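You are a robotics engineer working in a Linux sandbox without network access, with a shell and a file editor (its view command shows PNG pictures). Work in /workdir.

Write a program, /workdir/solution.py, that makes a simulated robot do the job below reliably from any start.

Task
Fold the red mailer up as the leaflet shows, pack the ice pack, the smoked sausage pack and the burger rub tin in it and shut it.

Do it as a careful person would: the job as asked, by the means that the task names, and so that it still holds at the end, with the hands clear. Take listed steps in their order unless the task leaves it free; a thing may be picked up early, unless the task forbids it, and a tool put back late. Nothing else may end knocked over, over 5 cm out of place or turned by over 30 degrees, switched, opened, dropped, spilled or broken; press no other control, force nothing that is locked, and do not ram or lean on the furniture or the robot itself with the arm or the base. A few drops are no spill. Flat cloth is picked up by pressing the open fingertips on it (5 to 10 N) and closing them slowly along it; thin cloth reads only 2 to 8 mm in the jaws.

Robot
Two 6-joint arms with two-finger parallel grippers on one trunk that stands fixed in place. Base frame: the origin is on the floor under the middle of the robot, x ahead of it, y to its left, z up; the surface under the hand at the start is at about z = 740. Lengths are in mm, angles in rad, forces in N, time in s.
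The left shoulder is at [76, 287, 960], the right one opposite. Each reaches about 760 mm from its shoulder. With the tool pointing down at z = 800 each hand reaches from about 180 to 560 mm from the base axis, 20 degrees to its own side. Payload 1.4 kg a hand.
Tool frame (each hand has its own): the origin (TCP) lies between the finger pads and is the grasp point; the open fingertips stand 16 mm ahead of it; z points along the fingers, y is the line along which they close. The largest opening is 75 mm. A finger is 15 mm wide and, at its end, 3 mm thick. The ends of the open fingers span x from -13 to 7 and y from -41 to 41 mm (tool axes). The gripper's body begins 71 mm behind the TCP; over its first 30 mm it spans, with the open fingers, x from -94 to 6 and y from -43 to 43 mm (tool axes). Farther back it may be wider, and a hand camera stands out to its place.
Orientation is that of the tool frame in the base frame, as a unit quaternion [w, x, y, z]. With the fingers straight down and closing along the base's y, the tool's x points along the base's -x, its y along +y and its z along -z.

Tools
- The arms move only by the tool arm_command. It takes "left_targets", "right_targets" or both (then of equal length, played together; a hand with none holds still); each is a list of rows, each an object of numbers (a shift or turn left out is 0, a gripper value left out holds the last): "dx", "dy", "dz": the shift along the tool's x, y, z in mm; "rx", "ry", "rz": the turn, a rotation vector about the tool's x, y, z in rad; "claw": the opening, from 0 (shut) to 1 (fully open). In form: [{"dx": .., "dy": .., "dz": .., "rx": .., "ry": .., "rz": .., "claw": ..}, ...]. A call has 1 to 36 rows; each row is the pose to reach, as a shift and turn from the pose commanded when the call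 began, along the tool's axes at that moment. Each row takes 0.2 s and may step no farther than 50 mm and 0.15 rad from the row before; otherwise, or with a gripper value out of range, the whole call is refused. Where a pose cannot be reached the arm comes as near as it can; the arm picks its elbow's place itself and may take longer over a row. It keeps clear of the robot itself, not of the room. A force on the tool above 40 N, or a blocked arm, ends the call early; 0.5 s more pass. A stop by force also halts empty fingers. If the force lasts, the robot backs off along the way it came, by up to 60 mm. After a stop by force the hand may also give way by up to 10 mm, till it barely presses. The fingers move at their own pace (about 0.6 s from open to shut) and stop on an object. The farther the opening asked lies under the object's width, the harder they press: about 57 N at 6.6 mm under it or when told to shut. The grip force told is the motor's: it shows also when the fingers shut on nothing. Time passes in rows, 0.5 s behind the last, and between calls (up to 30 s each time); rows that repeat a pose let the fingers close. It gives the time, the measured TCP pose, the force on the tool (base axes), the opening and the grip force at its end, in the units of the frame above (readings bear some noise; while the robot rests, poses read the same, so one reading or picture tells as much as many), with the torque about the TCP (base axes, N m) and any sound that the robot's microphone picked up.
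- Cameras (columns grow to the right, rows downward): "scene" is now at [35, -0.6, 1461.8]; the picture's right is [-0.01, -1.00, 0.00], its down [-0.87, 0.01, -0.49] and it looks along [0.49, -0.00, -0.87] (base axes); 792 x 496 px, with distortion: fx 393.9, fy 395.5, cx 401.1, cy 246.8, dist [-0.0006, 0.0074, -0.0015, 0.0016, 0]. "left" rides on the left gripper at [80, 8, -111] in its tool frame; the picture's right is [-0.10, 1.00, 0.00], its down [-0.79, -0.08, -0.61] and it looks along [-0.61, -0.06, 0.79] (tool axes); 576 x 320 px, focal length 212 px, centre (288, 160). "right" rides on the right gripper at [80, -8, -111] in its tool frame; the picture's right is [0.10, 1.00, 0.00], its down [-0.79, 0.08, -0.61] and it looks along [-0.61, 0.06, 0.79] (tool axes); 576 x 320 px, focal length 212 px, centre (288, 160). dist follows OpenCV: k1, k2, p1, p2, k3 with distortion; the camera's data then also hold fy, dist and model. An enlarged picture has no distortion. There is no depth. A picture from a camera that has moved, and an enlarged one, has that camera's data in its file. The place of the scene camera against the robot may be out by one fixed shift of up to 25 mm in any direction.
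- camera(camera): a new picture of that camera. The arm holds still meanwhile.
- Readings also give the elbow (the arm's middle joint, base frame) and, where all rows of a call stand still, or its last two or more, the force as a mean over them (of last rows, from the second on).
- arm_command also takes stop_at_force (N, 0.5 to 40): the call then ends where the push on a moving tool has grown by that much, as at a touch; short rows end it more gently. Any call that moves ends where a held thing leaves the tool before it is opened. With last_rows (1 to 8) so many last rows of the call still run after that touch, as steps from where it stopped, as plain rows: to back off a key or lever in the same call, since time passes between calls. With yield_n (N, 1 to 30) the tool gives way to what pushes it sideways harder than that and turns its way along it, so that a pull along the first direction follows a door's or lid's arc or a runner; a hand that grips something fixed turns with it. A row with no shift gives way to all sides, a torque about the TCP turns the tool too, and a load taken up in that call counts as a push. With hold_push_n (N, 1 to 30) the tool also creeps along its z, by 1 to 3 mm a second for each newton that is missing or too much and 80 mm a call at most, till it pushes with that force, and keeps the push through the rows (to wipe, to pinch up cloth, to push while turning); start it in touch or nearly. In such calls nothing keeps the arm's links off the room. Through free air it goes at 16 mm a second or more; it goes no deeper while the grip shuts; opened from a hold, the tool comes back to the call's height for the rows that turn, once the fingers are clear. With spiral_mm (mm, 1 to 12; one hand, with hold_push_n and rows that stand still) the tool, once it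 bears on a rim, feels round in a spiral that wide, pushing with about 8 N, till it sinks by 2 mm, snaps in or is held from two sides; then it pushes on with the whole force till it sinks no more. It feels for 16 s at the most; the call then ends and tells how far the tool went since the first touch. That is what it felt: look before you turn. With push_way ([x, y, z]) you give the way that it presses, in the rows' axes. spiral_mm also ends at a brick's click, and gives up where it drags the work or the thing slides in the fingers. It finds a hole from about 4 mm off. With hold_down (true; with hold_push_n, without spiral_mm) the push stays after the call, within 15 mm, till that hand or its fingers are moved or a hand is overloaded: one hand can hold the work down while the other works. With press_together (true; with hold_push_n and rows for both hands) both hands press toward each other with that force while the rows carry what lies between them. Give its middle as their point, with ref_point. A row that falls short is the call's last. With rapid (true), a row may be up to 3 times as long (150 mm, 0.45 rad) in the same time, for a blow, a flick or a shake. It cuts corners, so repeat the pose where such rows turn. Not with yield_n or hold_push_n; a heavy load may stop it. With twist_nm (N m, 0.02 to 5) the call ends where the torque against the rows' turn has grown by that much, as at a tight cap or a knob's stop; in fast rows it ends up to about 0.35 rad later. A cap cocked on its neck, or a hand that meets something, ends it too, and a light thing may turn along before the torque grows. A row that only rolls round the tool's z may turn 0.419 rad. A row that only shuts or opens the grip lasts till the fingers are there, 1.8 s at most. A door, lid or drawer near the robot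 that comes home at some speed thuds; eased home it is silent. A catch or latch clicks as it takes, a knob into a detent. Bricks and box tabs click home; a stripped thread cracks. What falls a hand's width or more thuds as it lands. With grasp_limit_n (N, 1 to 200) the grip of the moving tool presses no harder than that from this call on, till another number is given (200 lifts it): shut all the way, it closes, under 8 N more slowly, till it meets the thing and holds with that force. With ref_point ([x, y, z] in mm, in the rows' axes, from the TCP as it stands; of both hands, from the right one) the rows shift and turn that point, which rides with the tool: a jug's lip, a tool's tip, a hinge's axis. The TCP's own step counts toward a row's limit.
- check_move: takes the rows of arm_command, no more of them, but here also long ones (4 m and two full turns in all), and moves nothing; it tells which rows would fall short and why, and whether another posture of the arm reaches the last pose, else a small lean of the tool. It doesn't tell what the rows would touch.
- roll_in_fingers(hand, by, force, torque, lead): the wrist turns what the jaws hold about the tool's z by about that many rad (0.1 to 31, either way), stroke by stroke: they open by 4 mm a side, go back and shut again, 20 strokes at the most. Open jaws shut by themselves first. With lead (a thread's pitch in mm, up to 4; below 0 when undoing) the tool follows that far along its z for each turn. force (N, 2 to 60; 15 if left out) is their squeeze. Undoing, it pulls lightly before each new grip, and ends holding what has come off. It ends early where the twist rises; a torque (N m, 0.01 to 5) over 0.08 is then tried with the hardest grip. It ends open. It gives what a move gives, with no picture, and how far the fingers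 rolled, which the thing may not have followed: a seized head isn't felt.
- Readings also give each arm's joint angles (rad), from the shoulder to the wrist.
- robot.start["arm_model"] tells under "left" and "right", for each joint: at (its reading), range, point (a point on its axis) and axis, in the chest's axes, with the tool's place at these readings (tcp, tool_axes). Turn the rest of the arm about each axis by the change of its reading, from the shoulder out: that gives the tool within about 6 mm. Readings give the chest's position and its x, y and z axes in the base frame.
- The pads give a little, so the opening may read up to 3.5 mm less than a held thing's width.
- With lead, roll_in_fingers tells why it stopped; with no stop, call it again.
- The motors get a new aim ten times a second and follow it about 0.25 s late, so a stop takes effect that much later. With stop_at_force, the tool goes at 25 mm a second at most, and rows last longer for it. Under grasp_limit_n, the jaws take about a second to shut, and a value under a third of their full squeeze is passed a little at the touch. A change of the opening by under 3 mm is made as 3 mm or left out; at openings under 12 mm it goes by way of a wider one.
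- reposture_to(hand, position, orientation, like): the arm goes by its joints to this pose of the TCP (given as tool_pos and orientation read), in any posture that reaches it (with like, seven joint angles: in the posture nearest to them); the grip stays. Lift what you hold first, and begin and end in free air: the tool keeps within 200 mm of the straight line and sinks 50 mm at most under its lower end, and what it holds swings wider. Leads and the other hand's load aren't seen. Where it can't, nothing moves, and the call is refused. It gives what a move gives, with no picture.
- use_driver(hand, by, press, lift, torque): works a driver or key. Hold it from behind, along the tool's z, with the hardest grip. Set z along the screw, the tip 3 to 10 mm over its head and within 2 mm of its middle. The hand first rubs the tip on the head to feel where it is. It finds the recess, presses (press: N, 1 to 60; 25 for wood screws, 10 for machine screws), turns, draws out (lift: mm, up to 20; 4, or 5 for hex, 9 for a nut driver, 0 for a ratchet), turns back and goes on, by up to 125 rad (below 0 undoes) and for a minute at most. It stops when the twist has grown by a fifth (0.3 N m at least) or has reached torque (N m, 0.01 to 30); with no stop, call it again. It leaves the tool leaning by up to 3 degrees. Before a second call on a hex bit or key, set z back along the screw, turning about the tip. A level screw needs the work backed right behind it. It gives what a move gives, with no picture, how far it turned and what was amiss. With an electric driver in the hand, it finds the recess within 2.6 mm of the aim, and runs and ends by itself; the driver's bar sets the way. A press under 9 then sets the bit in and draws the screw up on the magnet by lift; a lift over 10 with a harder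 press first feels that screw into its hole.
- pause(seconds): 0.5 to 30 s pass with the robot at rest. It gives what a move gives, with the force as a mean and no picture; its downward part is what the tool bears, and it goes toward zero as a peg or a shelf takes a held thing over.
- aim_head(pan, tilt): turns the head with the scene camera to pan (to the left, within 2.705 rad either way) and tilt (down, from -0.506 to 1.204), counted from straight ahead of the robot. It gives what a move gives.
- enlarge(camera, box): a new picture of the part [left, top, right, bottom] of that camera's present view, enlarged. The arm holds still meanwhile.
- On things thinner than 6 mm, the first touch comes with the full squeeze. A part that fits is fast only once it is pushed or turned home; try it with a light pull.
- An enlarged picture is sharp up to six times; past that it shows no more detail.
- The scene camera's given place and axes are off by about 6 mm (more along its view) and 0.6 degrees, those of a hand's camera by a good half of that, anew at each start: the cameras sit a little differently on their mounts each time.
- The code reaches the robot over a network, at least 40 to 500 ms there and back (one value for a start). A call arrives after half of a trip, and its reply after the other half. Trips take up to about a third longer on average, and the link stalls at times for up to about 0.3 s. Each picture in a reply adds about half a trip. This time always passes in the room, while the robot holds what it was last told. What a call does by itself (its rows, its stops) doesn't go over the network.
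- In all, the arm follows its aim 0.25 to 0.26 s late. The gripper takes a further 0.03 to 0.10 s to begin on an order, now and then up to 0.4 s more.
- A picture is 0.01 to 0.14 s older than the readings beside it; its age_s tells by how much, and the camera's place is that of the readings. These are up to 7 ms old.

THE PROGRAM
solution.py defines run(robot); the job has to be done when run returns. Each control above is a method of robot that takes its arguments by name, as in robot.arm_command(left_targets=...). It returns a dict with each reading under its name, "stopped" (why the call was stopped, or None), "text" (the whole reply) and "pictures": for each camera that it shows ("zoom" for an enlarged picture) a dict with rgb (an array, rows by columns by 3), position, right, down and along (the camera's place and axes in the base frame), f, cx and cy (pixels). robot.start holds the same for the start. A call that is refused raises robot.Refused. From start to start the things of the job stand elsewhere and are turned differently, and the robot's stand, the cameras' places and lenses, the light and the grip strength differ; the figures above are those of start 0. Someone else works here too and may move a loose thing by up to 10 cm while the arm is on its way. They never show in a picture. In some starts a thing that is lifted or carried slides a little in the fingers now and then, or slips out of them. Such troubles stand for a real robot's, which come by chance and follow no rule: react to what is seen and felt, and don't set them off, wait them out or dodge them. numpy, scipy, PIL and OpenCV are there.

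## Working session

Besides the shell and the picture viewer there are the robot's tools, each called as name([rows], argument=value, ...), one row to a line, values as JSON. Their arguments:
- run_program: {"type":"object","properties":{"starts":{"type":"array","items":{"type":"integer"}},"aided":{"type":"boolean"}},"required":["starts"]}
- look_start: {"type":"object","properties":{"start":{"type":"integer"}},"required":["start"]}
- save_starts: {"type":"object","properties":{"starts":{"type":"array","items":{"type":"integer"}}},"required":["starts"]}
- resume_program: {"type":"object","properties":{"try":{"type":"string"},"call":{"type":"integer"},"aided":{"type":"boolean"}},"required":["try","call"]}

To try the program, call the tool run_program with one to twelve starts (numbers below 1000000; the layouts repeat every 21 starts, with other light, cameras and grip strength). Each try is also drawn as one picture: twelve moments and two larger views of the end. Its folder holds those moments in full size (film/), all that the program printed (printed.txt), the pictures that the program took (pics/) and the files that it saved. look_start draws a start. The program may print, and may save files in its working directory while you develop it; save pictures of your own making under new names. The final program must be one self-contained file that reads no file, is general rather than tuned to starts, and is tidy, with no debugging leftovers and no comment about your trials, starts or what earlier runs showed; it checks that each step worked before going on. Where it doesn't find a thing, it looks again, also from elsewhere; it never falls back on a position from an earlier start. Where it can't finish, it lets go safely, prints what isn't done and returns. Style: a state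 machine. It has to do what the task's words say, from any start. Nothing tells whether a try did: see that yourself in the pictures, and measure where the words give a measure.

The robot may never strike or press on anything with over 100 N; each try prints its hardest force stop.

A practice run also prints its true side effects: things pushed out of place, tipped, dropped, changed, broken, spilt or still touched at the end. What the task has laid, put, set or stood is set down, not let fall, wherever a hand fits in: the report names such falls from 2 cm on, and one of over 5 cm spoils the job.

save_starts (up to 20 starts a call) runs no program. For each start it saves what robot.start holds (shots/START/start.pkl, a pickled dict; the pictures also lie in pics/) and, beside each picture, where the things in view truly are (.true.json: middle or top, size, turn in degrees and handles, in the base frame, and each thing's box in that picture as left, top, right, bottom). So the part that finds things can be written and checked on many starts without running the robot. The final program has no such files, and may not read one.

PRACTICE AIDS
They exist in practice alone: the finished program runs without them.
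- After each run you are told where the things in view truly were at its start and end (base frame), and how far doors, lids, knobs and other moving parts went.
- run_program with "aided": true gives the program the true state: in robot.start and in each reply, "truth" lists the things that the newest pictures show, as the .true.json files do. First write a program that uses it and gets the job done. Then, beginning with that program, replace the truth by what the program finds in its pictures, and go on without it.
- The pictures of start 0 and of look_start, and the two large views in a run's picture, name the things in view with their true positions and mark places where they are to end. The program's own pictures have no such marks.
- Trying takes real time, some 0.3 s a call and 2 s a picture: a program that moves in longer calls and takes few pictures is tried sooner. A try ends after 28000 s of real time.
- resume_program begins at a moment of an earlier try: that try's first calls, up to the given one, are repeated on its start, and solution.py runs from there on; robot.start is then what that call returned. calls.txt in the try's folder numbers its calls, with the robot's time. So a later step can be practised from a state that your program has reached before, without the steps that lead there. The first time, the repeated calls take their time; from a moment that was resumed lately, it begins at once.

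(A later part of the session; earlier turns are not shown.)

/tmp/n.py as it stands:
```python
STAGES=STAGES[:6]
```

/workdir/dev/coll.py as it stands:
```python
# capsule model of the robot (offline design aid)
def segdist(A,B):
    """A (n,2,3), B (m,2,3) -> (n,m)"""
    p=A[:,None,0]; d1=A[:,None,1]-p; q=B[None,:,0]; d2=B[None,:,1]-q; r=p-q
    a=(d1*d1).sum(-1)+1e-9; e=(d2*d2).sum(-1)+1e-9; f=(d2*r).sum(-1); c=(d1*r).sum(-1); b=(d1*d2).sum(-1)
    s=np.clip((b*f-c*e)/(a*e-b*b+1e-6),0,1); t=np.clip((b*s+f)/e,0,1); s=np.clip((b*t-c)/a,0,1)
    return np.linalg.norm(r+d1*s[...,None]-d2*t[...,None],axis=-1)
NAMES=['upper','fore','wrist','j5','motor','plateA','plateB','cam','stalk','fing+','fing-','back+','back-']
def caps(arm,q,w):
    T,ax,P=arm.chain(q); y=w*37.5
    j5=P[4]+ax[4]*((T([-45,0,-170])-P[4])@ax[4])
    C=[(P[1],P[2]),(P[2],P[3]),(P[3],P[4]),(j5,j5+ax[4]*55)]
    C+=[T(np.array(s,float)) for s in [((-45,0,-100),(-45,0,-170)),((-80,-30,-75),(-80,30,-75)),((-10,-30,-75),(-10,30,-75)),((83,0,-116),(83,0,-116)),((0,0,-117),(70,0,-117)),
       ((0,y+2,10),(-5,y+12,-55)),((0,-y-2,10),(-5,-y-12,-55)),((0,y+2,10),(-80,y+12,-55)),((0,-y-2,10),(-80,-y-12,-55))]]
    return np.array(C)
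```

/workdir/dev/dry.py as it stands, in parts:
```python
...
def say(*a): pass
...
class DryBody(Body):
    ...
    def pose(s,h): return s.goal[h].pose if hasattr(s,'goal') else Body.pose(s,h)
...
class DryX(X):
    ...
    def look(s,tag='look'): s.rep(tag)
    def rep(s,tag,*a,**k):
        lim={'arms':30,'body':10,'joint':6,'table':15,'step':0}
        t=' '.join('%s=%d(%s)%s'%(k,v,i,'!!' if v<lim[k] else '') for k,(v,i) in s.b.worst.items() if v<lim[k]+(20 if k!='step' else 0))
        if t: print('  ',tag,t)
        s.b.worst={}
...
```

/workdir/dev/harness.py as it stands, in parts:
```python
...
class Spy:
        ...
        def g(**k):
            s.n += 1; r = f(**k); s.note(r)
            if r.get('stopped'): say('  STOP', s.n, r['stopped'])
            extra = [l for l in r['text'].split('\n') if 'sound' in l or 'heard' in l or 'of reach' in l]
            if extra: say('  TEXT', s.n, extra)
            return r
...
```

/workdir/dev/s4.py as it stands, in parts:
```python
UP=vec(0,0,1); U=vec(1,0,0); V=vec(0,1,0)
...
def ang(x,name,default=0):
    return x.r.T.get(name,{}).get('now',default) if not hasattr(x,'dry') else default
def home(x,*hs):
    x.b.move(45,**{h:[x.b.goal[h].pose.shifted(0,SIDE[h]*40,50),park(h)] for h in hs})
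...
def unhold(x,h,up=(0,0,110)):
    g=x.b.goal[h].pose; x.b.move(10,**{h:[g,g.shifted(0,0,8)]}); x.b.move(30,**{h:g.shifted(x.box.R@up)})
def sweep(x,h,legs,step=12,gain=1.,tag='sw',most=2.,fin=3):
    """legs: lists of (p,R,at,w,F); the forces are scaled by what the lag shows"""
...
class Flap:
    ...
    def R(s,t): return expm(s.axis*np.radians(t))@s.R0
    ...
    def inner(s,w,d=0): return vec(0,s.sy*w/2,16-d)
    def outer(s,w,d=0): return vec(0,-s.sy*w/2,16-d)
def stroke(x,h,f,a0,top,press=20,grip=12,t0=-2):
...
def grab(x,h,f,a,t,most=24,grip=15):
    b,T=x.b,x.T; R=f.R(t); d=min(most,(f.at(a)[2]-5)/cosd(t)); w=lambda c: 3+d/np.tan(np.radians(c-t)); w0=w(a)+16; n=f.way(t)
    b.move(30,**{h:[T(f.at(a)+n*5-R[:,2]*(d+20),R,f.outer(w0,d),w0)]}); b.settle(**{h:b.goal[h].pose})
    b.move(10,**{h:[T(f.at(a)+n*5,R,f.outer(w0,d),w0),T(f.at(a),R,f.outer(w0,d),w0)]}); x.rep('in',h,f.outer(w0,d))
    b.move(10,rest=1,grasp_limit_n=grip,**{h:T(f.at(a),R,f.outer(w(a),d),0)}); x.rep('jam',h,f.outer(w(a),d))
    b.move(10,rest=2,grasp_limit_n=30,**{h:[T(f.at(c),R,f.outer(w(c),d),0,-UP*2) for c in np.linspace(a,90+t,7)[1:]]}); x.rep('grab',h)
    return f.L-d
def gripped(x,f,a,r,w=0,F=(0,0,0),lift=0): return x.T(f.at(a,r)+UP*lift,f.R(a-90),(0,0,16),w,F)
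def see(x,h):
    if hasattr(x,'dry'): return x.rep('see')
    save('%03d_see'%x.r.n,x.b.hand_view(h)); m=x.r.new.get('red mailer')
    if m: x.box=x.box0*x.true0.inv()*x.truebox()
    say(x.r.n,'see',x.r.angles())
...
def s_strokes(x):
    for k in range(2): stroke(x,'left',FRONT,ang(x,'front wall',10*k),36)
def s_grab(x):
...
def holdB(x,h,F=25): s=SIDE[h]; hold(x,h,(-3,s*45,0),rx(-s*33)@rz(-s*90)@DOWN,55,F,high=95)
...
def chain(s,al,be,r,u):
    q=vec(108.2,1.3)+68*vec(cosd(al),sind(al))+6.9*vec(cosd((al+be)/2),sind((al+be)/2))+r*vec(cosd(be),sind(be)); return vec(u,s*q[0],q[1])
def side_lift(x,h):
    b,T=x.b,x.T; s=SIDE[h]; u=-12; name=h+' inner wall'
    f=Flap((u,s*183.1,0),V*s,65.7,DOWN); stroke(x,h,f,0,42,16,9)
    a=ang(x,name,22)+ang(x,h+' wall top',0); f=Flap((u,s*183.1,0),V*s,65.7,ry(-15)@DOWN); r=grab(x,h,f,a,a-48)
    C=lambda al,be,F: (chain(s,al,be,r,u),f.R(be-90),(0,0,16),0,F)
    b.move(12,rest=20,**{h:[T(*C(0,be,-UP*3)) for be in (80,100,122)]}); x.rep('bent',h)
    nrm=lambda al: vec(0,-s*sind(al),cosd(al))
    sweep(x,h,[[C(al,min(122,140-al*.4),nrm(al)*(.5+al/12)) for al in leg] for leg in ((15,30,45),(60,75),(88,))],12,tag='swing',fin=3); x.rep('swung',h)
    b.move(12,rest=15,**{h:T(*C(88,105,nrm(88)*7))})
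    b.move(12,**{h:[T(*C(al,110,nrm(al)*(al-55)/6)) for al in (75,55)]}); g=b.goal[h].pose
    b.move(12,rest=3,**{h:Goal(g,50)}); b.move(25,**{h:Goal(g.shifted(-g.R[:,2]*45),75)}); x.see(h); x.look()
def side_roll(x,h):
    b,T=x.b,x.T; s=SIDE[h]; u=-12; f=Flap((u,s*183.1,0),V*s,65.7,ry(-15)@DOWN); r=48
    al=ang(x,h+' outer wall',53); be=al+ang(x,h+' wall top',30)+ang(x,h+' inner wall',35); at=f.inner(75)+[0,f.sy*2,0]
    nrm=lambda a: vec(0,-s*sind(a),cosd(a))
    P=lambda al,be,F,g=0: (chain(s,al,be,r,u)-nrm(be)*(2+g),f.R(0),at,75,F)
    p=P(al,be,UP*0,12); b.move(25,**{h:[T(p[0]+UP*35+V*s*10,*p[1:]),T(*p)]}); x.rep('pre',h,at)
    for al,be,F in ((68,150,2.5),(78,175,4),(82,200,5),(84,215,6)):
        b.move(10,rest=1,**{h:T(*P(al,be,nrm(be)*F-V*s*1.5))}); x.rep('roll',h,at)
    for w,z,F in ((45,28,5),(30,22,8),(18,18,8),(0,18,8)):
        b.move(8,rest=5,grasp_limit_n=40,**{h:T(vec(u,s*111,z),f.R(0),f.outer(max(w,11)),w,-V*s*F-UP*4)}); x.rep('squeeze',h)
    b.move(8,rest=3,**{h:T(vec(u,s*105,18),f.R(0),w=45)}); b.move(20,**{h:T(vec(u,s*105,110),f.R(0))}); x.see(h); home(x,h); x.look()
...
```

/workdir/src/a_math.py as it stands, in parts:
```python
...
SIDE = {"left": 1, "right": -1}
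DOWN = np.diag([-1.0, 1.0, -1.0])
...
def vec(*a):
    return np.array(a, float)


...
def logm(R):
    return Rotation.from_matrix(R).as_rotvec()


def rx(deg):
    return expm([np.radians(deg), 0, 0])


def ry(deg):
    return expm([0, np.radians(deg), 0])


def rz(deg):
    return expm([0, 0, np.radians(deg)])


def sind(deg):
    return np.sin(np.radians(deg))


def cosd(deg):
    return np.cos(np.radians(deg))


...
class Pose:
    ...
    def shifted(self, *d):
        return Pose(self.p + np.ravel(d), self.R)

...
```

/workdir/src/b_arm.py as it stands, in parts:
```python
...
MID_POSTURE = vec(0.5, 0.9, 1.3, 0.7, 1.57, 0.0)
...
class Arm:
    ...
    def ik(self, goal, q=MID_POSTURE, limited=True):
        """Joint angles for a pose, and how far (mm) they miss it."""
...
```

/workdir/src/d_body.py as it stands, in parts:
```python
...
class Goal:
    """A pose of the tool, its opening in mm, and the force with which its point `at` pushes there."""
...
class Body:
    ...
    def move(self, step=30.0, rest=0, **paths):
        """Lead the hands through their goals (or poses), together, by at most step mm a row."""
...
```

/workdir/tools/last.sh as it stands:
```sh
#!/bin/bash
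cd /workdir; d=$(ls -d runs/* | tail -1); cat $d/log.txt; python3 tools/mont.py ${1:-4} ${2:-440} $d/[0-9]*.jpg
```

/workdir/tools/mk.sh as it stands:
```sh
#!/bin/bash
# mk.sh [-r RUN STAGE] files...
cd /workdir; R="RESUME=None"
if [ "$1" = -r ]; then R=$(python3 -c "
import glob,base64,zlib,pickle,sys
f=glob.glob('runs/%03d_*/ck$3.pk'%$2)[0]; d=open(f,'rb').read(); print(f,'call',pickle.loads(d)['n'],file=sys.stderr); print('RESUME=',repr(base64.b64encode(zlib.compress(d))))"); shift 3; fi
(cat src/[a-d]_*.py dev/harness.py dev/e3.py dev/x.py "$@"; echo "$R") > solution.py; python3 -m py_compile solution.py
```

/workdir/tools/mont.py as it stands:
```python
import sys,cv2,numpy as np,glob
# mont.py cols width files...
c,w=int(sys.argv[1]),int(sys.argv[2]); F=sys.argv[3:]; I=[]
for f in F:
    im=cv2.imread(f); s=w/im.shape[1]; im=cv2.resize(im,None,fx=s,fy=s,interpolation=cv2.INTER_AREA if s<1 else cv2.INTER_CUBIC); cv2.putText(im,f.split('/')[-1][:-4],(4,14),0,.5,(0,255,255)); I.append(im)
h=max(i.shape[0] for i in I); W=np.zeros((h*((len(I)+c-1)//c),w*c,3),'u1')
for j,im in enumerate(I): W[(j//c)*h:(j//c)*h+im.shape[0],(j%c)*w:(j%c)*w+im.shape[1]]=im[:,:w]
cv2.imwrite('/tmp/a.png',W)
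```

```bash
cd /workdir
cat > dev/s6.py <<'E'
def s_over(x):
    b,T=x.b,x.T; f=Flap((-66.5,50,0),-U,67.6,rx(-40)@rz(-90)@DOWN); r=46; g=b.goal['left'].pose
    x.look(); b.move(12,rest=2,left=Goal(g,22)); b.move(15,left=gripped(x,f,68,r,22)); b.move(12,rest=5,grasp_limit_n=40,left=gripped(x,f,68,r,0)); x.rep('regrip')
    for a,F,rest in ((100,3,1),(125,4,1),(140,5,1),(148,6,1),(148,6,12),(148,6,20)):
        b.move(12,rest=rest,left=gripped(x,f,a,r,F=-UP*F)); x.rep('turn'); say('   torque',x.box.R.T@b.reading['left_torque']*1000,'tool',np.degrees(logm(b.pose('left').R@b.goal['left'].pose.R.T)))
    b.move(12,rest=1,left=[gripped(x,f,a,r,F=-UP*1) for a in (120,88)]); g=b.goal['left'].pose
    b.move(15,rest=2,left=Goal(g,25)); b.move(25,left=g.shifted(-g.R[:,2]*50)); x.rep('free'); home(x,'left'); x.look()
def front_ear(x,h):
    b,T=x.b,x.T; s=SIDE[h]; r=42; z=30; e=-1
    b.move(40,rest=4,**{h:Goal(b.goal[h].pose,0)})
    wall=ang(x,'front wall',85); W=ry(e*(90-wall)); at=(0,0,16)
    Ra=lambda a: rx(-s*(12+.2*a))@rz(s*(50-.3*a))@DOWN
    way=lambda a: W@vec(-e*sind(a),s*cosd(a),0); nrm=lambda a: W@vec(-e*cosd(a),-s*sind(a),0)
    P=lambda a,k=1,g=0: (vec(e*66.5,s*105,0)+W@UP*z+r*way(a)-(7+g)*nrm(a),Ra(a),at,0,k*(.8+a/60)*nrm(a))
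    p=P(0,0,14); b.move(40,**{h:[T(p[0]+[0,s*10,70],*p[1:]),T(*p)]})
    sweep(x,h,[[P(a) for a in (10,30,50,70,90)],[P(125)]],15,tag='ear'); b.move(10,rest=15,**{h:b.goal[h]}); x.rep('ear',h,at)
    p=P(65,0,8); b.move(25,**{h:[T(*P(95,.4)),T(*p),T(p[0]+[0,s*60,55],*p[1:])]}); x.rep('ears',h,at)
def s_ear(x):
    holdB(x,'right',20); front_ear(x,'left'); x.look()
def side_lift(x,h):
    b,T=x.b,x.T; s=SIDE[h]; u=-12; name=h+' inner wall'
    f=Flap((u,s*183.1,0),V*s,65.7,DOWN); stroke(x,h,f,0,42,16,9)
    a=ang(x,name,22)+ang(x,h+' wall top',0); f=Flap((u,s*183.1,0),V*s,65.7,ry(-15)@DOWN); r=grab(x,h,f,a,a-48)
    C=lambda al,be,F: (chain(s,al,be,r,u),f.R(be-90),(0,0,16),0,F)
    b.move(12,rest=10,**{h:[T(*C(0,be,-UP*2)) for be in (80,100)]}); x.rep('bent',h)
    nrm=lambda al: vec(0,-s*sind(al),cosd(al))
    sweep(x,h,[[C(al,116,nrm(al)*(.3+al/40)) for al in leg] for leg in ((15,30,45),(60,75),(90,))],12,tag='swing',fin=2); x.rep('swung',h)
    b.move(12,rest=20,**{h:b.goal[h]}); x.rep('swung',h)
    b.move(12,rest=1,**{h:[T(*C(al,105,nrm(al)*(al-52)/20)) for al in (75,52)]}); g=b.goal[h].pose
    b.move(12,rest=3,**{h:Goal(g,50)}); b.move(25,**{h:Goal(g.shifted(-g.R[:,2]*45),75)}); x.see(h)
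def side_roll(x,h):
    b,T=x.b,x.T; s=SIDE[h]; u=-25; f=Flap((u,s*183.1,0),V*s,65.7,ry(-15)@DOWN); r=40
    al=ang(x,h+' outer wall',53); be=al+ang(x,h+' wall top',0)+ang(x,h+' inner wall',45); at=f.inner(75)
    nrm=lambda a: vec(0,-s*sind(a),cosd(a))
    P=lambda al,be,F,g=0: (chain(s,al,be,r,u)-nrm(be)*(2+g),f.R(0),at,75,F)
    p=P(al,be,UP*0,12); b.move(25,**{h:[T(p[0]+UP*35+V*s*10,*p[1:]),T(*p)]}); x.rep('pre',h,at)
    for al,be,F in ((75,130,1),(85,150,2),(88,170,3),(88,190,3),(88,210,3),(88,225,3)):
        b.move(10,rest=2,**{h:T(*P(al,be,nrm(be)*F))}); x.rep('roll',h,at,'same' if be in(150,190) else None)
    for w,z,F in ((50,32,0),(36,25,0),(26,20,0),(18,18,0),(12,18,0),(0,18,0)):
        b.move(8,rest=5,grasp_limit_n=60,**{h:T(vec(u,s*min(104+w/2,120),z),f.R(0),f.outer(max(w,10)),w,-UP*2)}); x.rep('squeeze',h,pic='same' if w in (36,0) else None)
    b.move(8,rest=5,**{h:T(vec(u,s*105,14),f.R(0),w=0,F=-UP*18)}); x.rep('down',h)
    b.move(8,rest=3,**{h:T(vec(u,s*105,18),f.R(0),w=45)}); x.rep('open',h); b.move(20,**{h:T(vec(u,s*105,110),f.R(0))}); x.see(h)
STAGES=[s_none]*3+[s_over,s_ear,lambda x:side_lift(x,'left'),lambda x:side_roll(x,'left')]
E
echo "STAGES[1:3]=[s_strokes,s_grab]" > /tmp/n.py; cp /tmp/n.py dev/n.py; python3 dev/dry.py "384 23 2" dev/s4.py dev/s6.py dev/n.py; tools/mk.sh -r 36 3 dev/q5.py dev/s4.py dev/s6.py
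```

```text
box 384 23 2
   top joint=10(l4) table=28(lknuckle)
   see joint=15(l4) table=13(lknuckle)!!
   top table=28(lknuckle)
   see joint=15(l4) table=13(lknuckle)!!
   turn joint=24(l4)
   regrip joint=17(l3)
   turn joint=23(l3)
   turn joint=12(l4)
   turn joint=-2(l4)!! table=28(lplateB)
   turn joint=-2(l4)!! table=28(lplateB)
   turn joint=-2(l4)!! table=28(lplateB)
   free joint=8(l4)
   look joint=8(l4)
   ear joint=8(l4)
   top table=23(lknuckle)
   see table=5(lknuckle)!!
   swung arms=37(wrist/fore) joint=24(l4)
   swung arms=37(wrist/fore) joint=24(l4)
   rows 605 calls 81runs/036_start5/ck3.pk call 104
```

```bash
cd /workdir; cat > /tmp/scan.py <<'E'
def s_scan(x):
    b=x.b; a=b.arm['left']; print(np.degrees(a.limits).round().tolist())
    for v in (20,50,85):
      for be in (15,30,40,48,55):
        f=Flap((-66.5,v,0),-U,67.6,rx(-be)@rz(-90)@DOWN); o=[]
        q=MID_POSTURE
        for ph in (70,100,125,140,150):
            q,e=a.ik(gripped(x,f,ph,46).pose,q,False); m=np.degrees(np.minimum(q-a.limits[:,0],a.limits[:,1]-q)); o.append('%d:j%d q3=%d'%(m.min(),m.argmin()+1,np.degrees(q[2])))
        print(v,be,o)
STAGES=[s_scan]
E
cp /tmp/scan.py dev/scan.py; python3 dev/dry.py "384 10 0" dev/s4.py dev/scan.py
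```

```text
box 384 10 0
[[-148.0, 173.0], [-88.0, 118.0], [2.0, 175.0], [-88.0, 88.0], [2.0, 178.0], [-118.0, 118.0]]
20 15 ['46:j3 q3=128', '44:j4 q3=97', '6:j4 q3=55', '-27:j4 q3=9', '-34:j4 q3=9']
20 30 ['33:j3 q3=141', '58:j5 q3=111', '23:j4 q3=75', '-6:j4 q3=39', '-38:j4 q3=-6']
20 40 ['25:j3 q3=149', '50:j5 q3=119', '34:j4 q3=85', '7:j4 q3=58', '-20:j4 q3=23']
20 48 ['21:j3 q3=153', '43:j5 q3=124', '31:j5 q3=94', '18:j4 q3=70', '-2:j4 q3=48']
20 55 ['18:j3 q3=156', '37:j5 q3=129', '26:j5 q3=101', '21:j5 q3=80', '9:j4 q3=62']
50 15 ['40:j3 q3=134', '46:j4 q3=103', '9:j4 q3=63', '-21:j4 q3=25', '-28:j4 q3=25']
50 30 ['27:j3 q3=147', '57:j5 q3=114', '22:j4 q3=79', '-5:j4 q3=48', '-36:j4 q3=2']
50 40 ['21:j3 q3=153', '48:j5 q3=121', '31:j4 q3=88', '5:j4 q3=62', '-17:j4 q3=35']
50 48 ['17:j3 q3=157', '41:j5 q3=127', '31:j5 q3=95', '14:j4 q3=71', '-5:j4 q3=51']
50 55 ['15:j3 q3=159', '35:j5 q3=131', '26:j5 q3=101', '22:j4 q3=79', '3:j4 q3=62']
85 15 ['33:j3 q3=141', '46:j4 q3=108', '10:j4 q3=71', '-19:j4 q3=31', '-26:j4 q3=31']
85 30 ['22:j3 q3=152', '56:j3 q3=118', '21:j4 q3=83', '-4:j4 q3=54', '-31:j4 q3=17']
85 40 ['17:j3 q3=157', '47:j5 q3=124', '27:j4 q3=90', '2:j4 q3=65', '-17:j4 q3=41']
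85 48 ['14:j3 q3=160', '40:j5 q3=128', '33:j5 q3=96', '9:j4 q3=73', '-9:j4 q3=54']
85 55 ['12:j3 q3=162', '33:j5 q3=131', '27:j5 q3=100', '14:j4 q3=79', '-2:j4 q3=63']
   rows 8 calls 1
```

```bash
cd /workdir; sed -i 's/f=Flap((-66.5,50,0),-U,67.6,rx(-40)@rz(-90)@DOWN); r=46/f=Flap((-66.5,20,0),-U,67.6,rx(-48)@rz(-90)@DOWN); r=48/; s/(148,6,1),(148,6,12),(148,6,20)/(145,6,1),(145,6,12),(145,6,20)/' dev/s6.py; python3 dev/dry.py "384 23 2" dev/s4.py dev/s6.py dev/n.py | sed -n 6,14p; tools/mk.sh -r 36 3 dev/q5.py dev/s4.py dev/s6.py
```

```text
   turn joint=24(l4)
   regrip joint=17(l3)
   turn joint=22(l3)
   turn joint=23(l4) table=34(lcam)
   turn joint=15(l4) table=29(lcam)
   turn joint=15(l4) table=29(lcam)
   turn joint=15(l4) table=29(lcam)
   free table=34(lcam)
   look joint=8(l4)runs/036_start5/ck3.pk call 104
```

resume_program(try="runs/036_start5", call=104, aided=true)

```text
start 5: the program ran to its end; ended at 292 s after 126 calls; force stops 1, the hardest at 45 N; side effects: order box left inner is still touched; picture: runs/041_start5/film.png
truly, at the start (base frame, mm): red mailer middle [392.0, 21.0, 741.0], turned -81.0 degrees; ice pack middle [523.0, -243.0, 749.0], turned 84.0 degrees; red mailer inside top [396.0, 22.0, 743.0], turned -81.0 degrees; smoked sausage pack middle [309.0, 390.0, 749.0], turned 0.0 degrees; burger rub tin middle [394.0, -354.0, 749.0], turned -58.0 degrees; red mailer right front ear middle [317.0, -128.0, 741.0], turned to -0.0 degrees (shut 90.0, open 0.0); red mailer right wall top middle [422.0, -156.0, 741.0], turned to 0.0 degrees (shut 90.0, open 0.0); red mailer right inner wall middle [428.0, -192.0, 741.0], turned to 0.0 degrees (shut 90.0, open 0.0); red mailer right outer wall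 middle [416.0, -119.0, 741.0], turned to 0.0 degrees (shut 90.0, open 0.0); red mailer left front ear middle [272.0, 138.0, 741.0], turned to -0.0 degrees (shut 90.0, open 0.0); red mailer left outer wall middle [369.0, 162.0, 741.0], turned to 0.0 degrees (shut 90.0, open 0.0); red mailer left wall top middle [363.0, 199.0, 741.0], turned to 0.0 degrees (shut 90.0, open 0.0); red mailer right back ear middle [513.0, -96.0, 741.0], turned to 0.0 degrees (shut 90.0, open 0.0); red mailer front wall middle [293.0, 5.0, 741.0], turned to 0.0 degrees (shut 90.0, open 0.0); red mailer left inner wall middle [357.0, 235.0, 741.0], turned to 0.0 degrees (shut 90.0, open 0.0); red mailer left back ear middle [468.0, 171.0, 741.0], turned to 0.0 degrees (shut 90.0, open 0.0)
truly, at the end (base frame, mm): red mailer middle [367.0, 37.0, 742.0], turned -86.0 degrees; ice pack middle [523.0, -243.0, 749.0], turned 84.0 degrees; red mailer inside top [371.0, 37.0, 743.0], turned -86.0 degrees; smoked sausage pack middle [309.0, 390.0, 749.0], turned 0.0 degrees; burger rub tin middle [394.0, -354.0, 749.0], turned -58.0 degrees; red mailer left inner wall middle [358.0, 168.0, 825.0], turned to 74.0 degrees (shut 90.0, open 0.0); red mailer right outer wall middle [377.0, -105.0, 742.0], turned to 0.5 degrees (shut 90.0, open 0.0); red mailer left front ear middle [316.0, 144.0, 779.0], turned to 79.0 degrees (shut 90.0, open 0.0); red mailer left wall top middle [356.0, 189.0, 798.0], turned to 6.9 degrees (shut 90.0, open 0.0); red mailer left outer wall middle [358.0, 166.0, 768.0], turned to 51.8 degrees (shut 90.0, open 0.0); red mailer back wall middle [467.0, 44.0, 742.0], turned to -0.0 degrees (shut 90.0, open 0.0); red mailer right back ear middle [475.0, -91.0, 742.0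], turned to 1.3 degrees (shut 90.0, open 0.0); red mailer front wall middle [294.0, 32.0, 775.0], turned to 79.2 degrees (shut 90.0, open 0.0); red mailer right front ear middle [304.0, -103.0, 774.0], turned to -1.0 degrees (shut 90.0, open 0.0); red mailer right wall top middle [380.0, -143.0, 742.0], turned to 0.0 degrees (shut 90.0, open 0.0); red mailer right inner wall middle [382.0, -179.0, 743.0], turned to 0.0 degrees (shut 90.0, open 0.0)
truly, parts that move: red mailer right front ear turns from 90 (shut) to 0 (open) degrees: -0 at the start, -10.3 to -0 on the way, -1 at the end; red mailer right wall top turns from 90 (shut) to 0 (open) degrees: 0 at the start, 0 to 0 on the way, 0 at the end; red mailer right inner wall turns from 90 (shut) to 0 (open) degrees: 0 at the start, 0 to 0 on the way, 0 at the end; red mailer right outer wall turns from 90 (shut) to 0 (open) degrees: 0 at the start, 0 to 0.5 on the way, 0.5 at the end; red mailer left front ear turns from 90 (shut) to 0 (open) degrees: -0 at the start, -10.3 to 126.7 on the way, 79 at the end; red mailer left outer wall turns from 90 (shut) to 0 (open) degrees: 0 at the start, 0 to 91.2 on the way, 51.8 at the end; red mailer left wall top turns from 90 (shut) to 0 (open) degrees: 0 at the start, -1.1 to 20.6 on the way, 6.9 at the end; red mailer right back ear turns from 90 (shut) to 0 (open) degrees: 0 at the start, 0 to 1.3 on the way, 1.3 at the end
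```

```bash
cd /workdir; tools/last.sh 4 400
```

```text
105 look | Fwall=71 @381,25,3
111 regrip tip [-84.1  19.1  47.3] goal [-84.5  20.   45.8] F [-0.6 -1.4  0.6] w 3/34 | Fwall=67 @382,26,3
113 turn tip [-54.4  18.9  50.5] goal [-58.2  20.   48.6] F [-1.8 -1.6  2.4] w 3/34 | Fwall=97 @386,26,3
   torque [-135.2 -211.   -10. ] tool [-0.2 -1.9 -0.6]
115 turn tip [-34.   18.1  42.9] goal [-39.   20.   40.6] F [-2.2 -0.   6.1] w 3/34 | Fwall=122 @386,26,3
   torque [-63.4 -45.6  60. ] tool [-0.2 -1.7 -0.4]
117 turn tip [-24.2  18.5  34.1] goal [-29.7  20.   32.2] F [-5.1 -1.9  8.1] w 3/34 | Fwall=136 LFear=-2 RFear=-2 @386,26,3
   torque [ 148.3 -170.9 -210. ] tool [-0.3 -2.1 -0.2]
119 turn tip [-22.3  18.2  31.3] goal [-27.2  20.   28.8] F [-1.2  0.2  7.6] w 3/35 | Fwall=140 LFear=-7 RFear=-7 @386,25,3
   torque [  85.  -216.5  110. ] tool [-0.4 -2.3 -0.7]
121 turn tip [-22.1  18.3  31. ] goal [-27.2  20.   28.8] F [-2.2 -0.7  7.3] w 3/34 | Fwall=141 LFear=-9 RFear=-9 @386,25,3
   torque [ 180.4 -143.1  -30. ] tool [-0.4 -2.4 -0.6]
123 turn tip [-22.1  18.3  30.8] goal [-27.2  20.   28.8] F [-2.8 -1.3  6.4] w 3/34 | Fwall=141 LFear=-10 RFear=-10 @386,25,3
   torque [ 198.2 -174.4   10. ] tool [-0.4 -2.4 -0.6]
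129 free tip [-69.4  56.3  82.8] goal [-69.3  57.2  82.7] F [-0.2 -1.3 -3.4] w 25/0 | Fwall=83 LFear=-1 RFear=-1 @383,26,4
132 look | LFear=-1 RFear=-1 @383,26,4
== checkpoint 4 call 132 t 163.0
    ear tip [-31.3 111.9  34.6] goal [-27.9 112.   34.3] lag -0.1 f 2.3 soft 3.3 F [-0.4  1.1  0.8]
    ear tip [-35.7  83.7  35.7] goal [-31.5  86.6  33.9] lag -4.7 f 2.8 soft 3.8 F [-0.2  0.5 -0.9]
146 ear tip [-35.9  83.6  35.5] goal [-31.5  86.6  33.9] F [0.9 0.8 1.2] w 0/39 | Fwall=75 LFear=126 RFear=-1 @383,26,4
148 ears tip [-39.3 194.6  85.3] goal [-38.1 196.3  88.2] F [ 0.7 -0.8 -1.4] w 0/39 | Fwall=75 LFear=72 RFear=-1 @383,26,4
149 look | Fwall=75 LFear=72 RFear=-1 @383,26,4
== checkpoint 5 call 149 t 189.6
  shut 65.1 [-11.2 182.7   1.7]
163 top tip [-11.3 179.4   1.5] goal [-11.2 182.7   1.7] F [ 0.3  7.4 17.8] w 60/5 | Fwall=73 LFear=80 LIwall=40 LWtop=4 RFear=-1 @383,26,4
168 see Fwall=69 LFear=72 LIwall=18 RFear=-1 @383,26,4
172 in tip [-10.6 245.5  22. ] goal [-12.  245.4  22. ] F [-0.5  0.2 -0.4] w 36/0 | Fwall=69 LFear=72 LIwall=18 RFear=-1 @383,26,4
174 jam tip [-10.9 245.   22.7] goal [-12.  245.4  22. ] F [-1.   0.4  1.1] w 20/8 | Fwall=69 LFear=72 LIwall=19 RFear=-1 @383,26,4
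176 grab tip [ -6.7 205.5  42.4] goal [ -6.9 204.9  42.7] F [-0.4  2.3  1.9] w 2/29 | Fwall=69 LFear=72 LIwall=48 LWtop=10 RFear=-1 @383,26,4
178 bent tip [ -7.4 173.6  51.4] goal [-12.  172.6  52. ] F [0.4 2.1 0.9] w 2/28 | Fwall=69 LFear=72 LIwall=86 LOwall=1 LWtop=11 RFear=-1 @383,26,4
    swing tip [ -8.5 137.8  98.4] goal [-12.  137.2  97.6] lag -0.1 f 1.4 soft 3.5 F [-0.8  3.  -2.2]
    swing tip [ -9.5 102.9 116.5] goal [-12.  104.9 115.3] lag -2.3 f 2.1 soft 5.5 F [-1.8  5.7 -0.7]
    swing tip [ -9.2  86.  117.6] goal [-12.   86.4 117.5] lag -0.4 f 2.1 soft 6.1 F [-2.8  4.3 -1.1]
184 swung tip [ -9.2  86.  117.6] goal [-12.   86.4 117.5] F [-2.8  4.3 -1.1] w 2/29 | Fwall=69 LFear=89 LIwall=28 LOwall=89 LWtop=-1 RFear=-1 @383,26,4
186 swung tip [ -9.   85.9 117.7] goal [-12.   86.4 117.5] F [-1.1  4.1 -0.4] w 2/29 | Fwall=69 LFear=89 LIwall=28 LOwall=89 LWtop=-1 RFear=-1 @383,26,4
193 see Fwall=69 LFear=72 LIwall=47 LOwall=49 LWtop=1 RFear=-1 @383,26,4
== checkpoint 6 call 193 t 246.2
195 pre tip [-22.7 162.3 102.7] goal [-25.  162.9 100.9] F [-0.2  1.8  2.5] w 75/0 | Fwall=69 LFear=72 LIwall=47 LOwall=49 LWtop=1 RFear=-1 @383,26,4
197 roll tip [-26.2  99.8 105.8] goal [-25.  100.1 105.6] F [-1.4  1.6 -0.1] w 75/0 | Fwall=69 LFear=83 LIwall=58 LOwall=74 LWtop=3 RFear=-1 @383,26,4
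200 roll tip [-26.4  77.   95.6] goal [-25.   77.3  96.9] F [-1.   2.   0.2] w 75/0 | Fwall=69 LFear=87 LIwall=66 LOwall=85 LWtop=5 RFear=-1 @383,26,4
202 roll tip [-26.8  69.1  82.7] goal [-25.   67.2  83.5] F [0.1 0.9 2.6] w 75/0 | Fwall=69 LFear=88 LIwall=79 LOwall=88 LWtop=7 RFear=-1 @383,26,4
205 roll tip [-26.2  68.9  71.4] goal [-25.   65.6  68.8] F [-0.6 -0.   4.9] w 75/0 | Fwall=69 LFear=89 LIwall=92 LOwall=89 LWtop=8 RFear=-1 @383,26,4
207 roll tip [-24.7  68.8  67.5] goal [-25.   69.   54.5] F [-1.3  0.9 10.4] w 75/0 | Fwall=69 LFear=92 LIwall=96 LOwall=91 LWtop=6 RFear=-1 @383,26,4
209 roll tip [-24.6  69.6  65.5] goal [-25.   74.5  45.1] F [-1.2 -0.3 13.6] w 75/0 | Fwall=70 LFear=91 LIwall=97 LOwall=90 LWtop=8 RFear=-1 @383,26,4
211 squeeze tip [-25.8  91.1  61.8] goal [-25.  95.  32.] F [-4.1  6.6 21. ] w 49/0 | Fwall=71 LFear=92 LIwall=97 LOwall=91 LWtop=11 RFear=-1 @383,26,4
214 squeeze tip [-24.4  90.3  60.6] goal [-25. 102.  25.] F [-4.   1.7 26.4] w 39/18 | Fwall=72 LFear=90 LIwall=106 LOwall=90 LWtop=5 RFear=-1 @383,26,4
216 squeeze tip [-24.   93.   59.2] goal [-25. 104.  20.] F [-4.2  2.5 29.5] w 34/47 | Fwall=72 LFear=89 LIwall=110 LOwall=90 LWtop=5 RFear=-1 @383,26,4
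218 squeeze tip [-25.6  94.7  56.9] goal [-25. 104.  18.] F [-4.8  4.2 30.2] w 31/56 | Fwall=73 LFear=89 LIwall=112 LOwall=90 LWtop=6 RFear=-1 @383,26,4
220 squeeze tip [-25.7  97.5  55.8] goal [-25. 104.  18.] F [-5.7  4.1 30.1] w 24/49 | Fwall=76 LFear=89 LIwall=117 LOwall=90 LWtop=9 RFear=-1 @383,26,4
223 squeeze tip [-26.6  97.9  55.5] goal [-25.  99.  18.] F [-6.5  6.  29. ] w 23/52 | Fwall=77 LFear=89 LIwall=119 LOwall=90 LWtop=11 RFear=-1 @383,26,4
  STOP 225 stopped in row 4 (left hand): the force on the tool passed its limit at 45 N (the readings are from after the stop); the commanded pose is now the measured one
225 down tip [-25.3  98.3  61.1] goal [-25.3  98.3  61.1] F [-0.2  0.1  3.6] w 20/48 | Fwall=77 LFear=89 LIwall=121 LOwall=90 LWtop=13 RFear=-1 @383,25,4
227 open tip [-13.8  91.8  29.4] goal [-25. 105.  18.] F [-1.2 -0.8  7.7] w 44/4 | Fwall=78 LFear=89 LIwall=120 LOwall=89 LWtop=19 RFear=-1 @384,28,2
230 see Fwall=79 LFear=79 LIwall=74 LOwall=51 LWtop=6 RBear=1 RFear=-1 @367,37,4
== checkpoint 7 call 230 t 291.0
```

```bash
cd /workdir
cat > dev/s7.py <<'E'
def s_nudge(x):
    b,T=x.b,x.T; R=rx(-30)@rz(-90)@DOWN
    b.move(40,left=[T([-105,30,120],R,w=0),T([-105,30,45],R)])
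    for u,F in ((-72,1),(-68,2.5)):
        b.move(10,rest=8,left=T([u,30,45],R,F=U*F)); x.rep('nudge'); b.move(10,rest=2,left=T([-105,30,45],R)); x.rep('free')
    x.r.pause(seconds=20); x.rep('wait')
    b.move(20,left=[T([-105,30,100],R),T([-45,30,100],R),T([-55,30,50],R)])
    for u in (-80,-90):
        b.move(10,rest=5,left=T([u,30,50],R,F=-U*.5)); x.rep('back'); b.move(10,rest=2,left=T([-55,30,50],R)); x.rep('free')
    b.move(20,left=T([-55,30,120],R)); home(x,'left')
def s_gripfront(x):
    b=x.b; unhold(x,'right'); x.look(); f=Flap((-66.5,-55,0),-U,67.6,rx(30)@rz(90)@DOWN); a=ang(x,'front wall',75)
    b.move(25,right=[gripped(x,f,a,110,40),gripped(x,f,a,42,40)]); b.move(12,rest=3,grasp_limit_n=50,right=gripped(x,f,a,42,0))
    b.move(10,rest=2,right=[gripped(x,f,90,42,0,-UP*2),gripped(x,f,90,42,0,-UP*16)]); x.rep('gripped','right'); x.look()
STAGES=[s_none]*5+[s_nudge,s_gripfront,lambda x:side_lift(x,'left'),lambda x:side_roll(x,'left')]
E
sed -i 's/w=0,F=-UP\*18/w=0,F=-UP*8/' dev/s6.py
python3 dev/dry.py "384 23 2" dev/s4.py dev/s6.py dev/s7.py -s 5 9; tools/mk.sh -r 41 5 dev/q5.py dev/s4.py dev/s6.py dev/s7.py
```

```text
box 384 23 2
   nudge joint=10(l4)
   end s_nudge joint=8(l4)
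   look joint=-18(r4)!!
   gripped joint=-14(r4)!!
   top joint=12(l4) table=23(lknuckle)
   see table=5(lknuckle)!!
   swung arms=36(wrist/wrist) joint=24(l4)
   swung arms=36(wrist/wrist) joint=24(l4)
   rows 389 calls 54runs/041_start5/ck5.pk call 149
```

resume_program(try="runs/041_start5", call=149, aided=true)

```text
start 5: the program ran to its end; ended at 362 s after 120 calls; force stops 0; side effects: order box front is still touched; picture: runs/042_start5/film.png
truly, at the start (base frame, mm): red mailer middle [392.0, 21.0, 741.0], turned -81.0 degrees; ice pack middle [523.0, -243.0, 749.0], turned 84.0 degrees; red mailer inside top [396.0, 22.0, 743.0], turned -81.0 degrees; smoked sausage pack middle [309.0, 390.0, 749.0], turned 0.0 degrees; burger rub tin middle [394.0, -354.0, 749.0], turned -58.0 degrees; red mailer right front ear middle [317.0, -128.0, 741.0], turned to -0.0 degrees (shut 90.0, open 0.0); red mailer right wall top middle [422.0, -156.0, 741.0], turned to 0.0 degrees (shut 90.0, open 0.0); red mailer right inner wall middle [428.0, -192.0, 741.0], turned to 0.0 degrees (shut 90.0, open 0.0); red mailer right outer wall middle [416.0, -119.0, 741.0], turned to 0.0 degrees (shut 90.0, open 0.0); red mailer left front ear middle [272.0, 138.0, 741.0], turned to -0.0 degrees (shut 90.0, open 0.0); red mailer left outer wall middle [369.0, 162.0, 741.0], turned to 0.0 degrees (shut 90.0, open 0.0); red mailer left wall top middle [363.0, 199.0, 741.0], turned to 0.0 degrees (shut 90.0, open 0.0); red mailer right back ear middle [513.0, -96.0, 741.0], turned to 0.0 degrees (shut 90.0, open 0.0); red mailer front wall middle [293.0, 5.0, 741.0], turned to 0.0 degrees (shut 90.0, open 0.0); red mailer left inner wall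 middle [357.0, 235.0, 741.0], turned to 0.0 degrees (shut 90.0, open 0.0); red mailer left back ear middle [468.0, 171.0, 741.0], turned to 0.0 degrees (shut 90.0, open 0.0)
truly, at the end (base frame, mm): red mailer middle [386.0, 30.0, 742.0], turned -85.0 degrees; ice pack middle [523.0, -243.0, 749.0], turned 84.0 degrees; red mailer inside top [390.0, 31.0, 744.0], turned -85.0 degrees; smoked sausage pack middle [309.0, 390.0, 749.0], turned 0.0 degrees; burger rub tin middle [394.0, -354.0, 749.0], turned -58.0 degrees; red mailer left inner wall middle [376.0, 149.0, 811.0], turned to 82.7 degrees (shut 90.0, open 0.0); red mailer front wall middle [319.0, 25.0, 776.0], turned to 89.1 degrees (shut 90.0, open 0.0); red mailer right front ear middle [330.0, -110.0, 774.0], turned to -1.0 degrees (shut 90.0, open 0.0); red mailer left wall top middle [373.0, 181.0, 799.0], turned to 30.4 degrees (shut 90.0, open 0.0); red mailer left front ear middle [340.0, 133.0, 776.0], turned to 86.5 degrees (shut 90.0, open 0.0); red mailer left outer wall middle [375.0, 160.0, 769.0], turned to 51.4 degrees (shut 90.0, open 0.0); red mailer right outer wall middle [398.0, -112.0, 742.0], turned to 0.4 degrees (shut 90.0, open 0.0); red mailer right wall top middle [401.0, -149.0, 742.0], turned to -0.0 degrees (shut 90.0, open 0.0); red mailer right inner wall middle [404.0, -185.0, 742.0], turned to -0.0 degrees (shut 90.0, open 0.0); red mailer left back ear middle [473.0, 173.0, 743.0], turned to 0.1 degrees (shut 90.0, open 0.0); red mailer right back ear middle [496.0, -96.0, 742.0], turned to 0.4 degrees (shut 90.0, open 0.0)
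truly, parts that move: red mailer right front ear turns from 90 (shut) to 0 (open) degrees: -0 at the start, -10.3 to -0 on the way, -1 at the end; red mailer right wall top turns from 90 (shut) to 0 (open) degrees: 0 at the start, 0 to 0 on the way, -0 at the end; red mailer right inner wall turns from 90 (shut) to 0 (open) degrees: 0 at the start, 0 to 0 on the way, -0 at the end; red mailer right outer wall turns from 90 (shut) to 0 (open) degrees: 0 at the start, 0 to 0.4 on the way, 0.4 at the end; red mailer left front ear turns from 90 (shut) to 0 (open) degrees: -0 at the start, -10.3 to 126.7 on the way, 86.5 at the end; red mailer left outer wall turns from 90 (shut) to 0 (open) degrees: 0 at the start, 0 to 90.5 on the way, 51.4 at the end; red mailer left wall top turns from 90 (shut) to 0 (open) degrees: 0 at the start, -0.9 to 55.6 on the way, 30.4 at the end; red mailer right back ear turns from 90 (shut) to 0 (open) degrees: 0 at the start, 0 to 0.4 on the way, 0.4 at the end
```

```bash
cd /workdir; tools/last.sh 4 440 | grep -v -E "^[0-9]+ (in|jam|grab|bent|top|swung) |swing|shut"
```

```text
153 nudge tip [-70.6  27.8  47.1] goal [-72.  30.  45.] F [-2.5  1.4  1.6] w 0/39 | Fwall=92 LFear=72 RFear=-1 @383,26,4
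155 free tip [-105.8   31.2   44.5] goal [-105.   30.   45.] F [-0.1  0.2 -0.7] w 0/39 | Fwall=84 LFear=72 RFear=-1 @383,26,4
157 nudge tip [-69.8  27.7  47.7] goal [-68.  30.  45.] F [-5.8  0.2  3.3] w 0/38 | Fwall=92 LFear=72 RFear=-1 @383,26,4
159 free tip [-102.9   30.5   42. ] goal [-105.   30.   45.] F [ 1.3 -0.1 -0.4] w 0/39 | Fwall=84 LFear=72 RFear=-1 @383,26,4
160 wait tip [-102.9   30.5   42. ] goal [-105.   30.   45.] F [ 1.3 -0.1 -0.4] w 0/39 | Fwall=84 LFear=72 RFear=-1 @383,26,4
164 back tip [-78.5  31.8  49.2] goal [-80.  30.  50.] F [ 1.2 -1.1 -1.3] w 0/39 | Fwall=71 LFear=72 RFear=-1 @383,26,4
166 free tip [-54.6  30.4  50.1] goal [-55.  30.  50.] F [-0.9  0.8  1. ] w 0/39 | Fwall=71 LFear=72 RFear=-1 @383,26,4
168 back tip [-86.7  30.4  50. ] goal [-90.  30.  50.] F [ 2.7 -0.4 -0.5] w 0/39 | Fwall=62 LFear=72 RFear=-1 @383,26,4
170 free tip [-56.   28.5  50.5] goal [-55.  30.  50.] F [-1.5  0.3  0.2] w 0/39 | Fwall=67 LFear=72 RFear=-1 @383,26,4
== checkpoint 6 call 174 t 248.0
179 look | Fwall=67 LFear=72 RFear=-1 @383,27,4
185 gripped tip [-68.7 -55.9  40.7] goal [-66.5 -55.   43.3] F [-1.1 -0.6 12.8] w 2/56 | Fwall=89 LFear=72 RFear=-1 @384,30,4
186 look | Fwall=89 LFear=72 RFear=-1 @384,30,4
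== checkpoint 7 call 186 t 261.7
205 see Fwall=90 LFear=73 LIwall=20 RFear=-1 @384,30,4
232 see Fwall=89 LFear=86 LIwall=46 LOwall=49 LWtop=1 RFear=-1 @385,29,5
== checkpoint 8 call 232 t 320.8
234 pre tip [-26.8 163.4 101.6] goal [-25.  163.5 100.7] F [0.6 0.7 1.7] w 75/0 | Fwall=89 LFear=86 LIwall=46 LOwall=48 LWtop=1 RFear=-1 @385,29,5
236 roll tip [-27.1 100.6 105.2] goal [-25.  100.1 105.6] F [-0.7  0.8 -0.2] w 75/0 | Fwall=89 LFear=88 LIwall=57 LOwall=75 LWtop=2 RFear=-1 @385,29,5
239 roll tip [-27.4  77.4  94.9] goal [-25.   77.3  96.9] F [-0.5  2.2  0.8] w 75/0 | Fwall=89 LFear=89 LIwall=65 LOwall=86 LWtop=4 RFear=-1 @385,29,5
241 roll tip [-27.5  69.   81. ] goal [-25.   67.2  83.5] F [-0.4  1.5  2.1] w 75/0 | Fwall=89 LFear=89 LIwall=79 LOwall=90 LWtop=7 RFear=-1 @385,29,5
244 roll tip [-27.4  69.6  68.1] goal [-25.   65.6  68.8] F [ 0.8 -0.3  3.7] w 75/0 | Fwall=89 LFear=90 LIwall=95 LOwall=90 LWtop=10 RFear=-1 @385,29,5
246 roll tip [-25.9  77.1  53. ] goal [-25.   69.   54.5] F [-1.   0.6  2.6] w 75/0 | Fwall=89 LFear=89 LIwall=119 LOwall=90 LWtop=10 RFear=-1 @385,29,5
248 roll tip [-26.3  81.6  44.9] goal [-25.   74.5  45.1] F [ 0.3 -2.   2.7] w 75/0 | Fwall=89 LFear=89 LIwall=131 LOwall=88 LWtop=10 RFear=-1 @385,29,5
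250 squeeze tip [-25.7  94.3  30.5] goal [-25.  95.  32.] F [-0.4  0.5  1.7] w 50/0 | Fwall=89 LFear=89 LIwall=134 LOwall=88 LWtop=7 RFear=-1 @385,29,5
253 squeeze tip [-23.6  96.1  26.2] goal [-25. 102.  25.] F [-0.4 -1.3  2.1] w 36/1 | Fwall=89 LFear=90 LIwall=141 LOwall=90 LWtop=8 RFear=-1 @385,29,5
  STOP 255 stopped in row 4 (left hand): the held thing left the tool; the commanded pose is now the measured one
255 squeeze tip [-23.8  96.7  25.7] goal [-23.8  96.7  25.7] F [ 1.2 -0.1 -0.4] w 26/6 | Fwall=89 LFear=90 LIwall=136 LOwall=90 LWtop=20 RFear=-1 @385,29,5
  STOP 257 stopped in row 5 (left hand): the held thing left the tool; the commanded pose is now the measured one
257 squeeze tip [-23.6 100.5  24.7] goal [-23.6 100.5  24.7] F [-0.2  0.1  0.2] w 18/5 | Fwall=89 LFear=90 LIwall=129 LOwall=90 LWtop=37 RFear=-1 @385,29,5
  STOP 259 stopped in row 4 (left hand): the held thing left the tool; the commanded pose is now the measured one
259 squeeze tip [-23.9 103.8  23.6] goal [-23.9 103.8  23.6] F [-0.8  0.3  0.3] w 12/2 | Fwall=89 LFear=90 LIwall=123 LOwall=90 LWtop=52 RFear=-1 @385,29,5
262 squeeze tip [-25.2 104.1  22.9] goal [-25.  99.  18.] F [-3.5  3.2  5.5] w 8/56 | Fwall=89 LFear=89 LIwall=124 LOwall=90 LWtop=54 RFear=-1 @385,29,5
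264 down tip [-24.  106.   22.3] goal [-25. 105.  14.] F [-0.6  0.4 14.9] w 8/57 | Fwall=89 LFear=89 LIwall=123 LOwall=90 LWtop=55 RFear=-1 @385,29,5
266 open tip [-25.2 104.1  18.2] goal [-25. 105.  18.] F [-1.1  0.2  0.8] w 45/0 | Fwall=89 LFear=89 LIwall=117 LOwall=89 LWtop=42 RFear=-1 @386,29,5
269 see Fwall=89 LFear=86 LIwall=82 LOwall=51 LWtop=30 RFear=-1 @386,30,5
== checkpoint 9 call 269 t 361.1
```

```bash
cd /workdir
cat > dev/s8.py <<'E'
def side_roll(x,h):
    b,T=x.b,x.T; s=SIDE[h]; u=10; f=Flap((u,s*183.1,0),V*s,65.7,ry(-22)@DOWN); r=40
    al=ang(x,h+' outer wall',53); be=al+ang(x,h+' wall top',0)+ang(x,h+' inner wall',45); at=f.inner(75)
    nrm=lambda a: vec(0,-s*sind(a),cosd(a))
    P=lambda al,be,F,g=0: (chain(s,al,be,r,u)-nrm(be)*(2+g),f.R(0),at,75,F)
    if be>140:
        R=f.R(-30); K=vec(u,s*(108.2+50*cosd(al)),50*sind(al))-nrm(al)*8; o=f.outer(75)
        b.move(25,**{h:[T(K-R[:,2]*50,R,o,75),T(K,R,o,75)]})
        b.move(10,rest=2,**{h:T([u,s*112,52],f.R(-42),o,75,-V*s*2)}); x.rep('up',h,o)
        b.move(10,rest=2,**{h:T([u,s*113,52],f.R(-42),f.outer(48),48,-V*s*1.5)}); x.rep('up',h,o)
        for t in (-25,-10,0): b.move(10,rest=2,**{h:T([u,s*113,50],f.R(t),f.outer(48),48,-V*s*.5)}); x.rep('roll',h,f.outer(48))
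    b.move(8,rest=2,**{h:T(vec(u,s*104.7,25),f.R(0),w=48)}); x.rep('low',h)
    for w in (30,20,14,10):
        b.move(8,rest=3,grasp_limit_n=60,**{h:Goal(b.goal[h].pose,w)}); x.rep('squeeze',h)
def s_palm(x):
    b,T=x.b,x.T; h='left'; s=1; R=ry(-42)@DOWN
    b.move(8,rest=2,**{h:T(vec(25,s*104.7,25),R,(6,0,16))}); x.rep('tilt',h,(6,0,16),'same')
    for z,F in ((17,0),(12,0),(8,2),(6,8),(5,16),(5,25)):
        b.move(8,rest=2,**{h:T(vec(25,s*104.7,z),R,(6,0,16),None,-UP*F,(6,0,-65))}); x.rep('press',h,(6,0,16))
    x.rep('press',h,(6,0,16),'same')
    b.move(8,rest=3,**{h:T(vec(25,s*104.7,15),R,(6,0,16),45)}); x.rep('open',h); b.move(20,**{h:T(vec(0,s*105,110),ry(-20)@DOWN)}); x.see(h)
STAGES=[s_none]*9+[lambda x:side_roll(x,'left'),s_palm]
E
tools/mk.sh -r 42 9 dev/q5.py dev/s4.py dev/s8.py
```

```text
runs/042_start5/ck9.pk call 269
```

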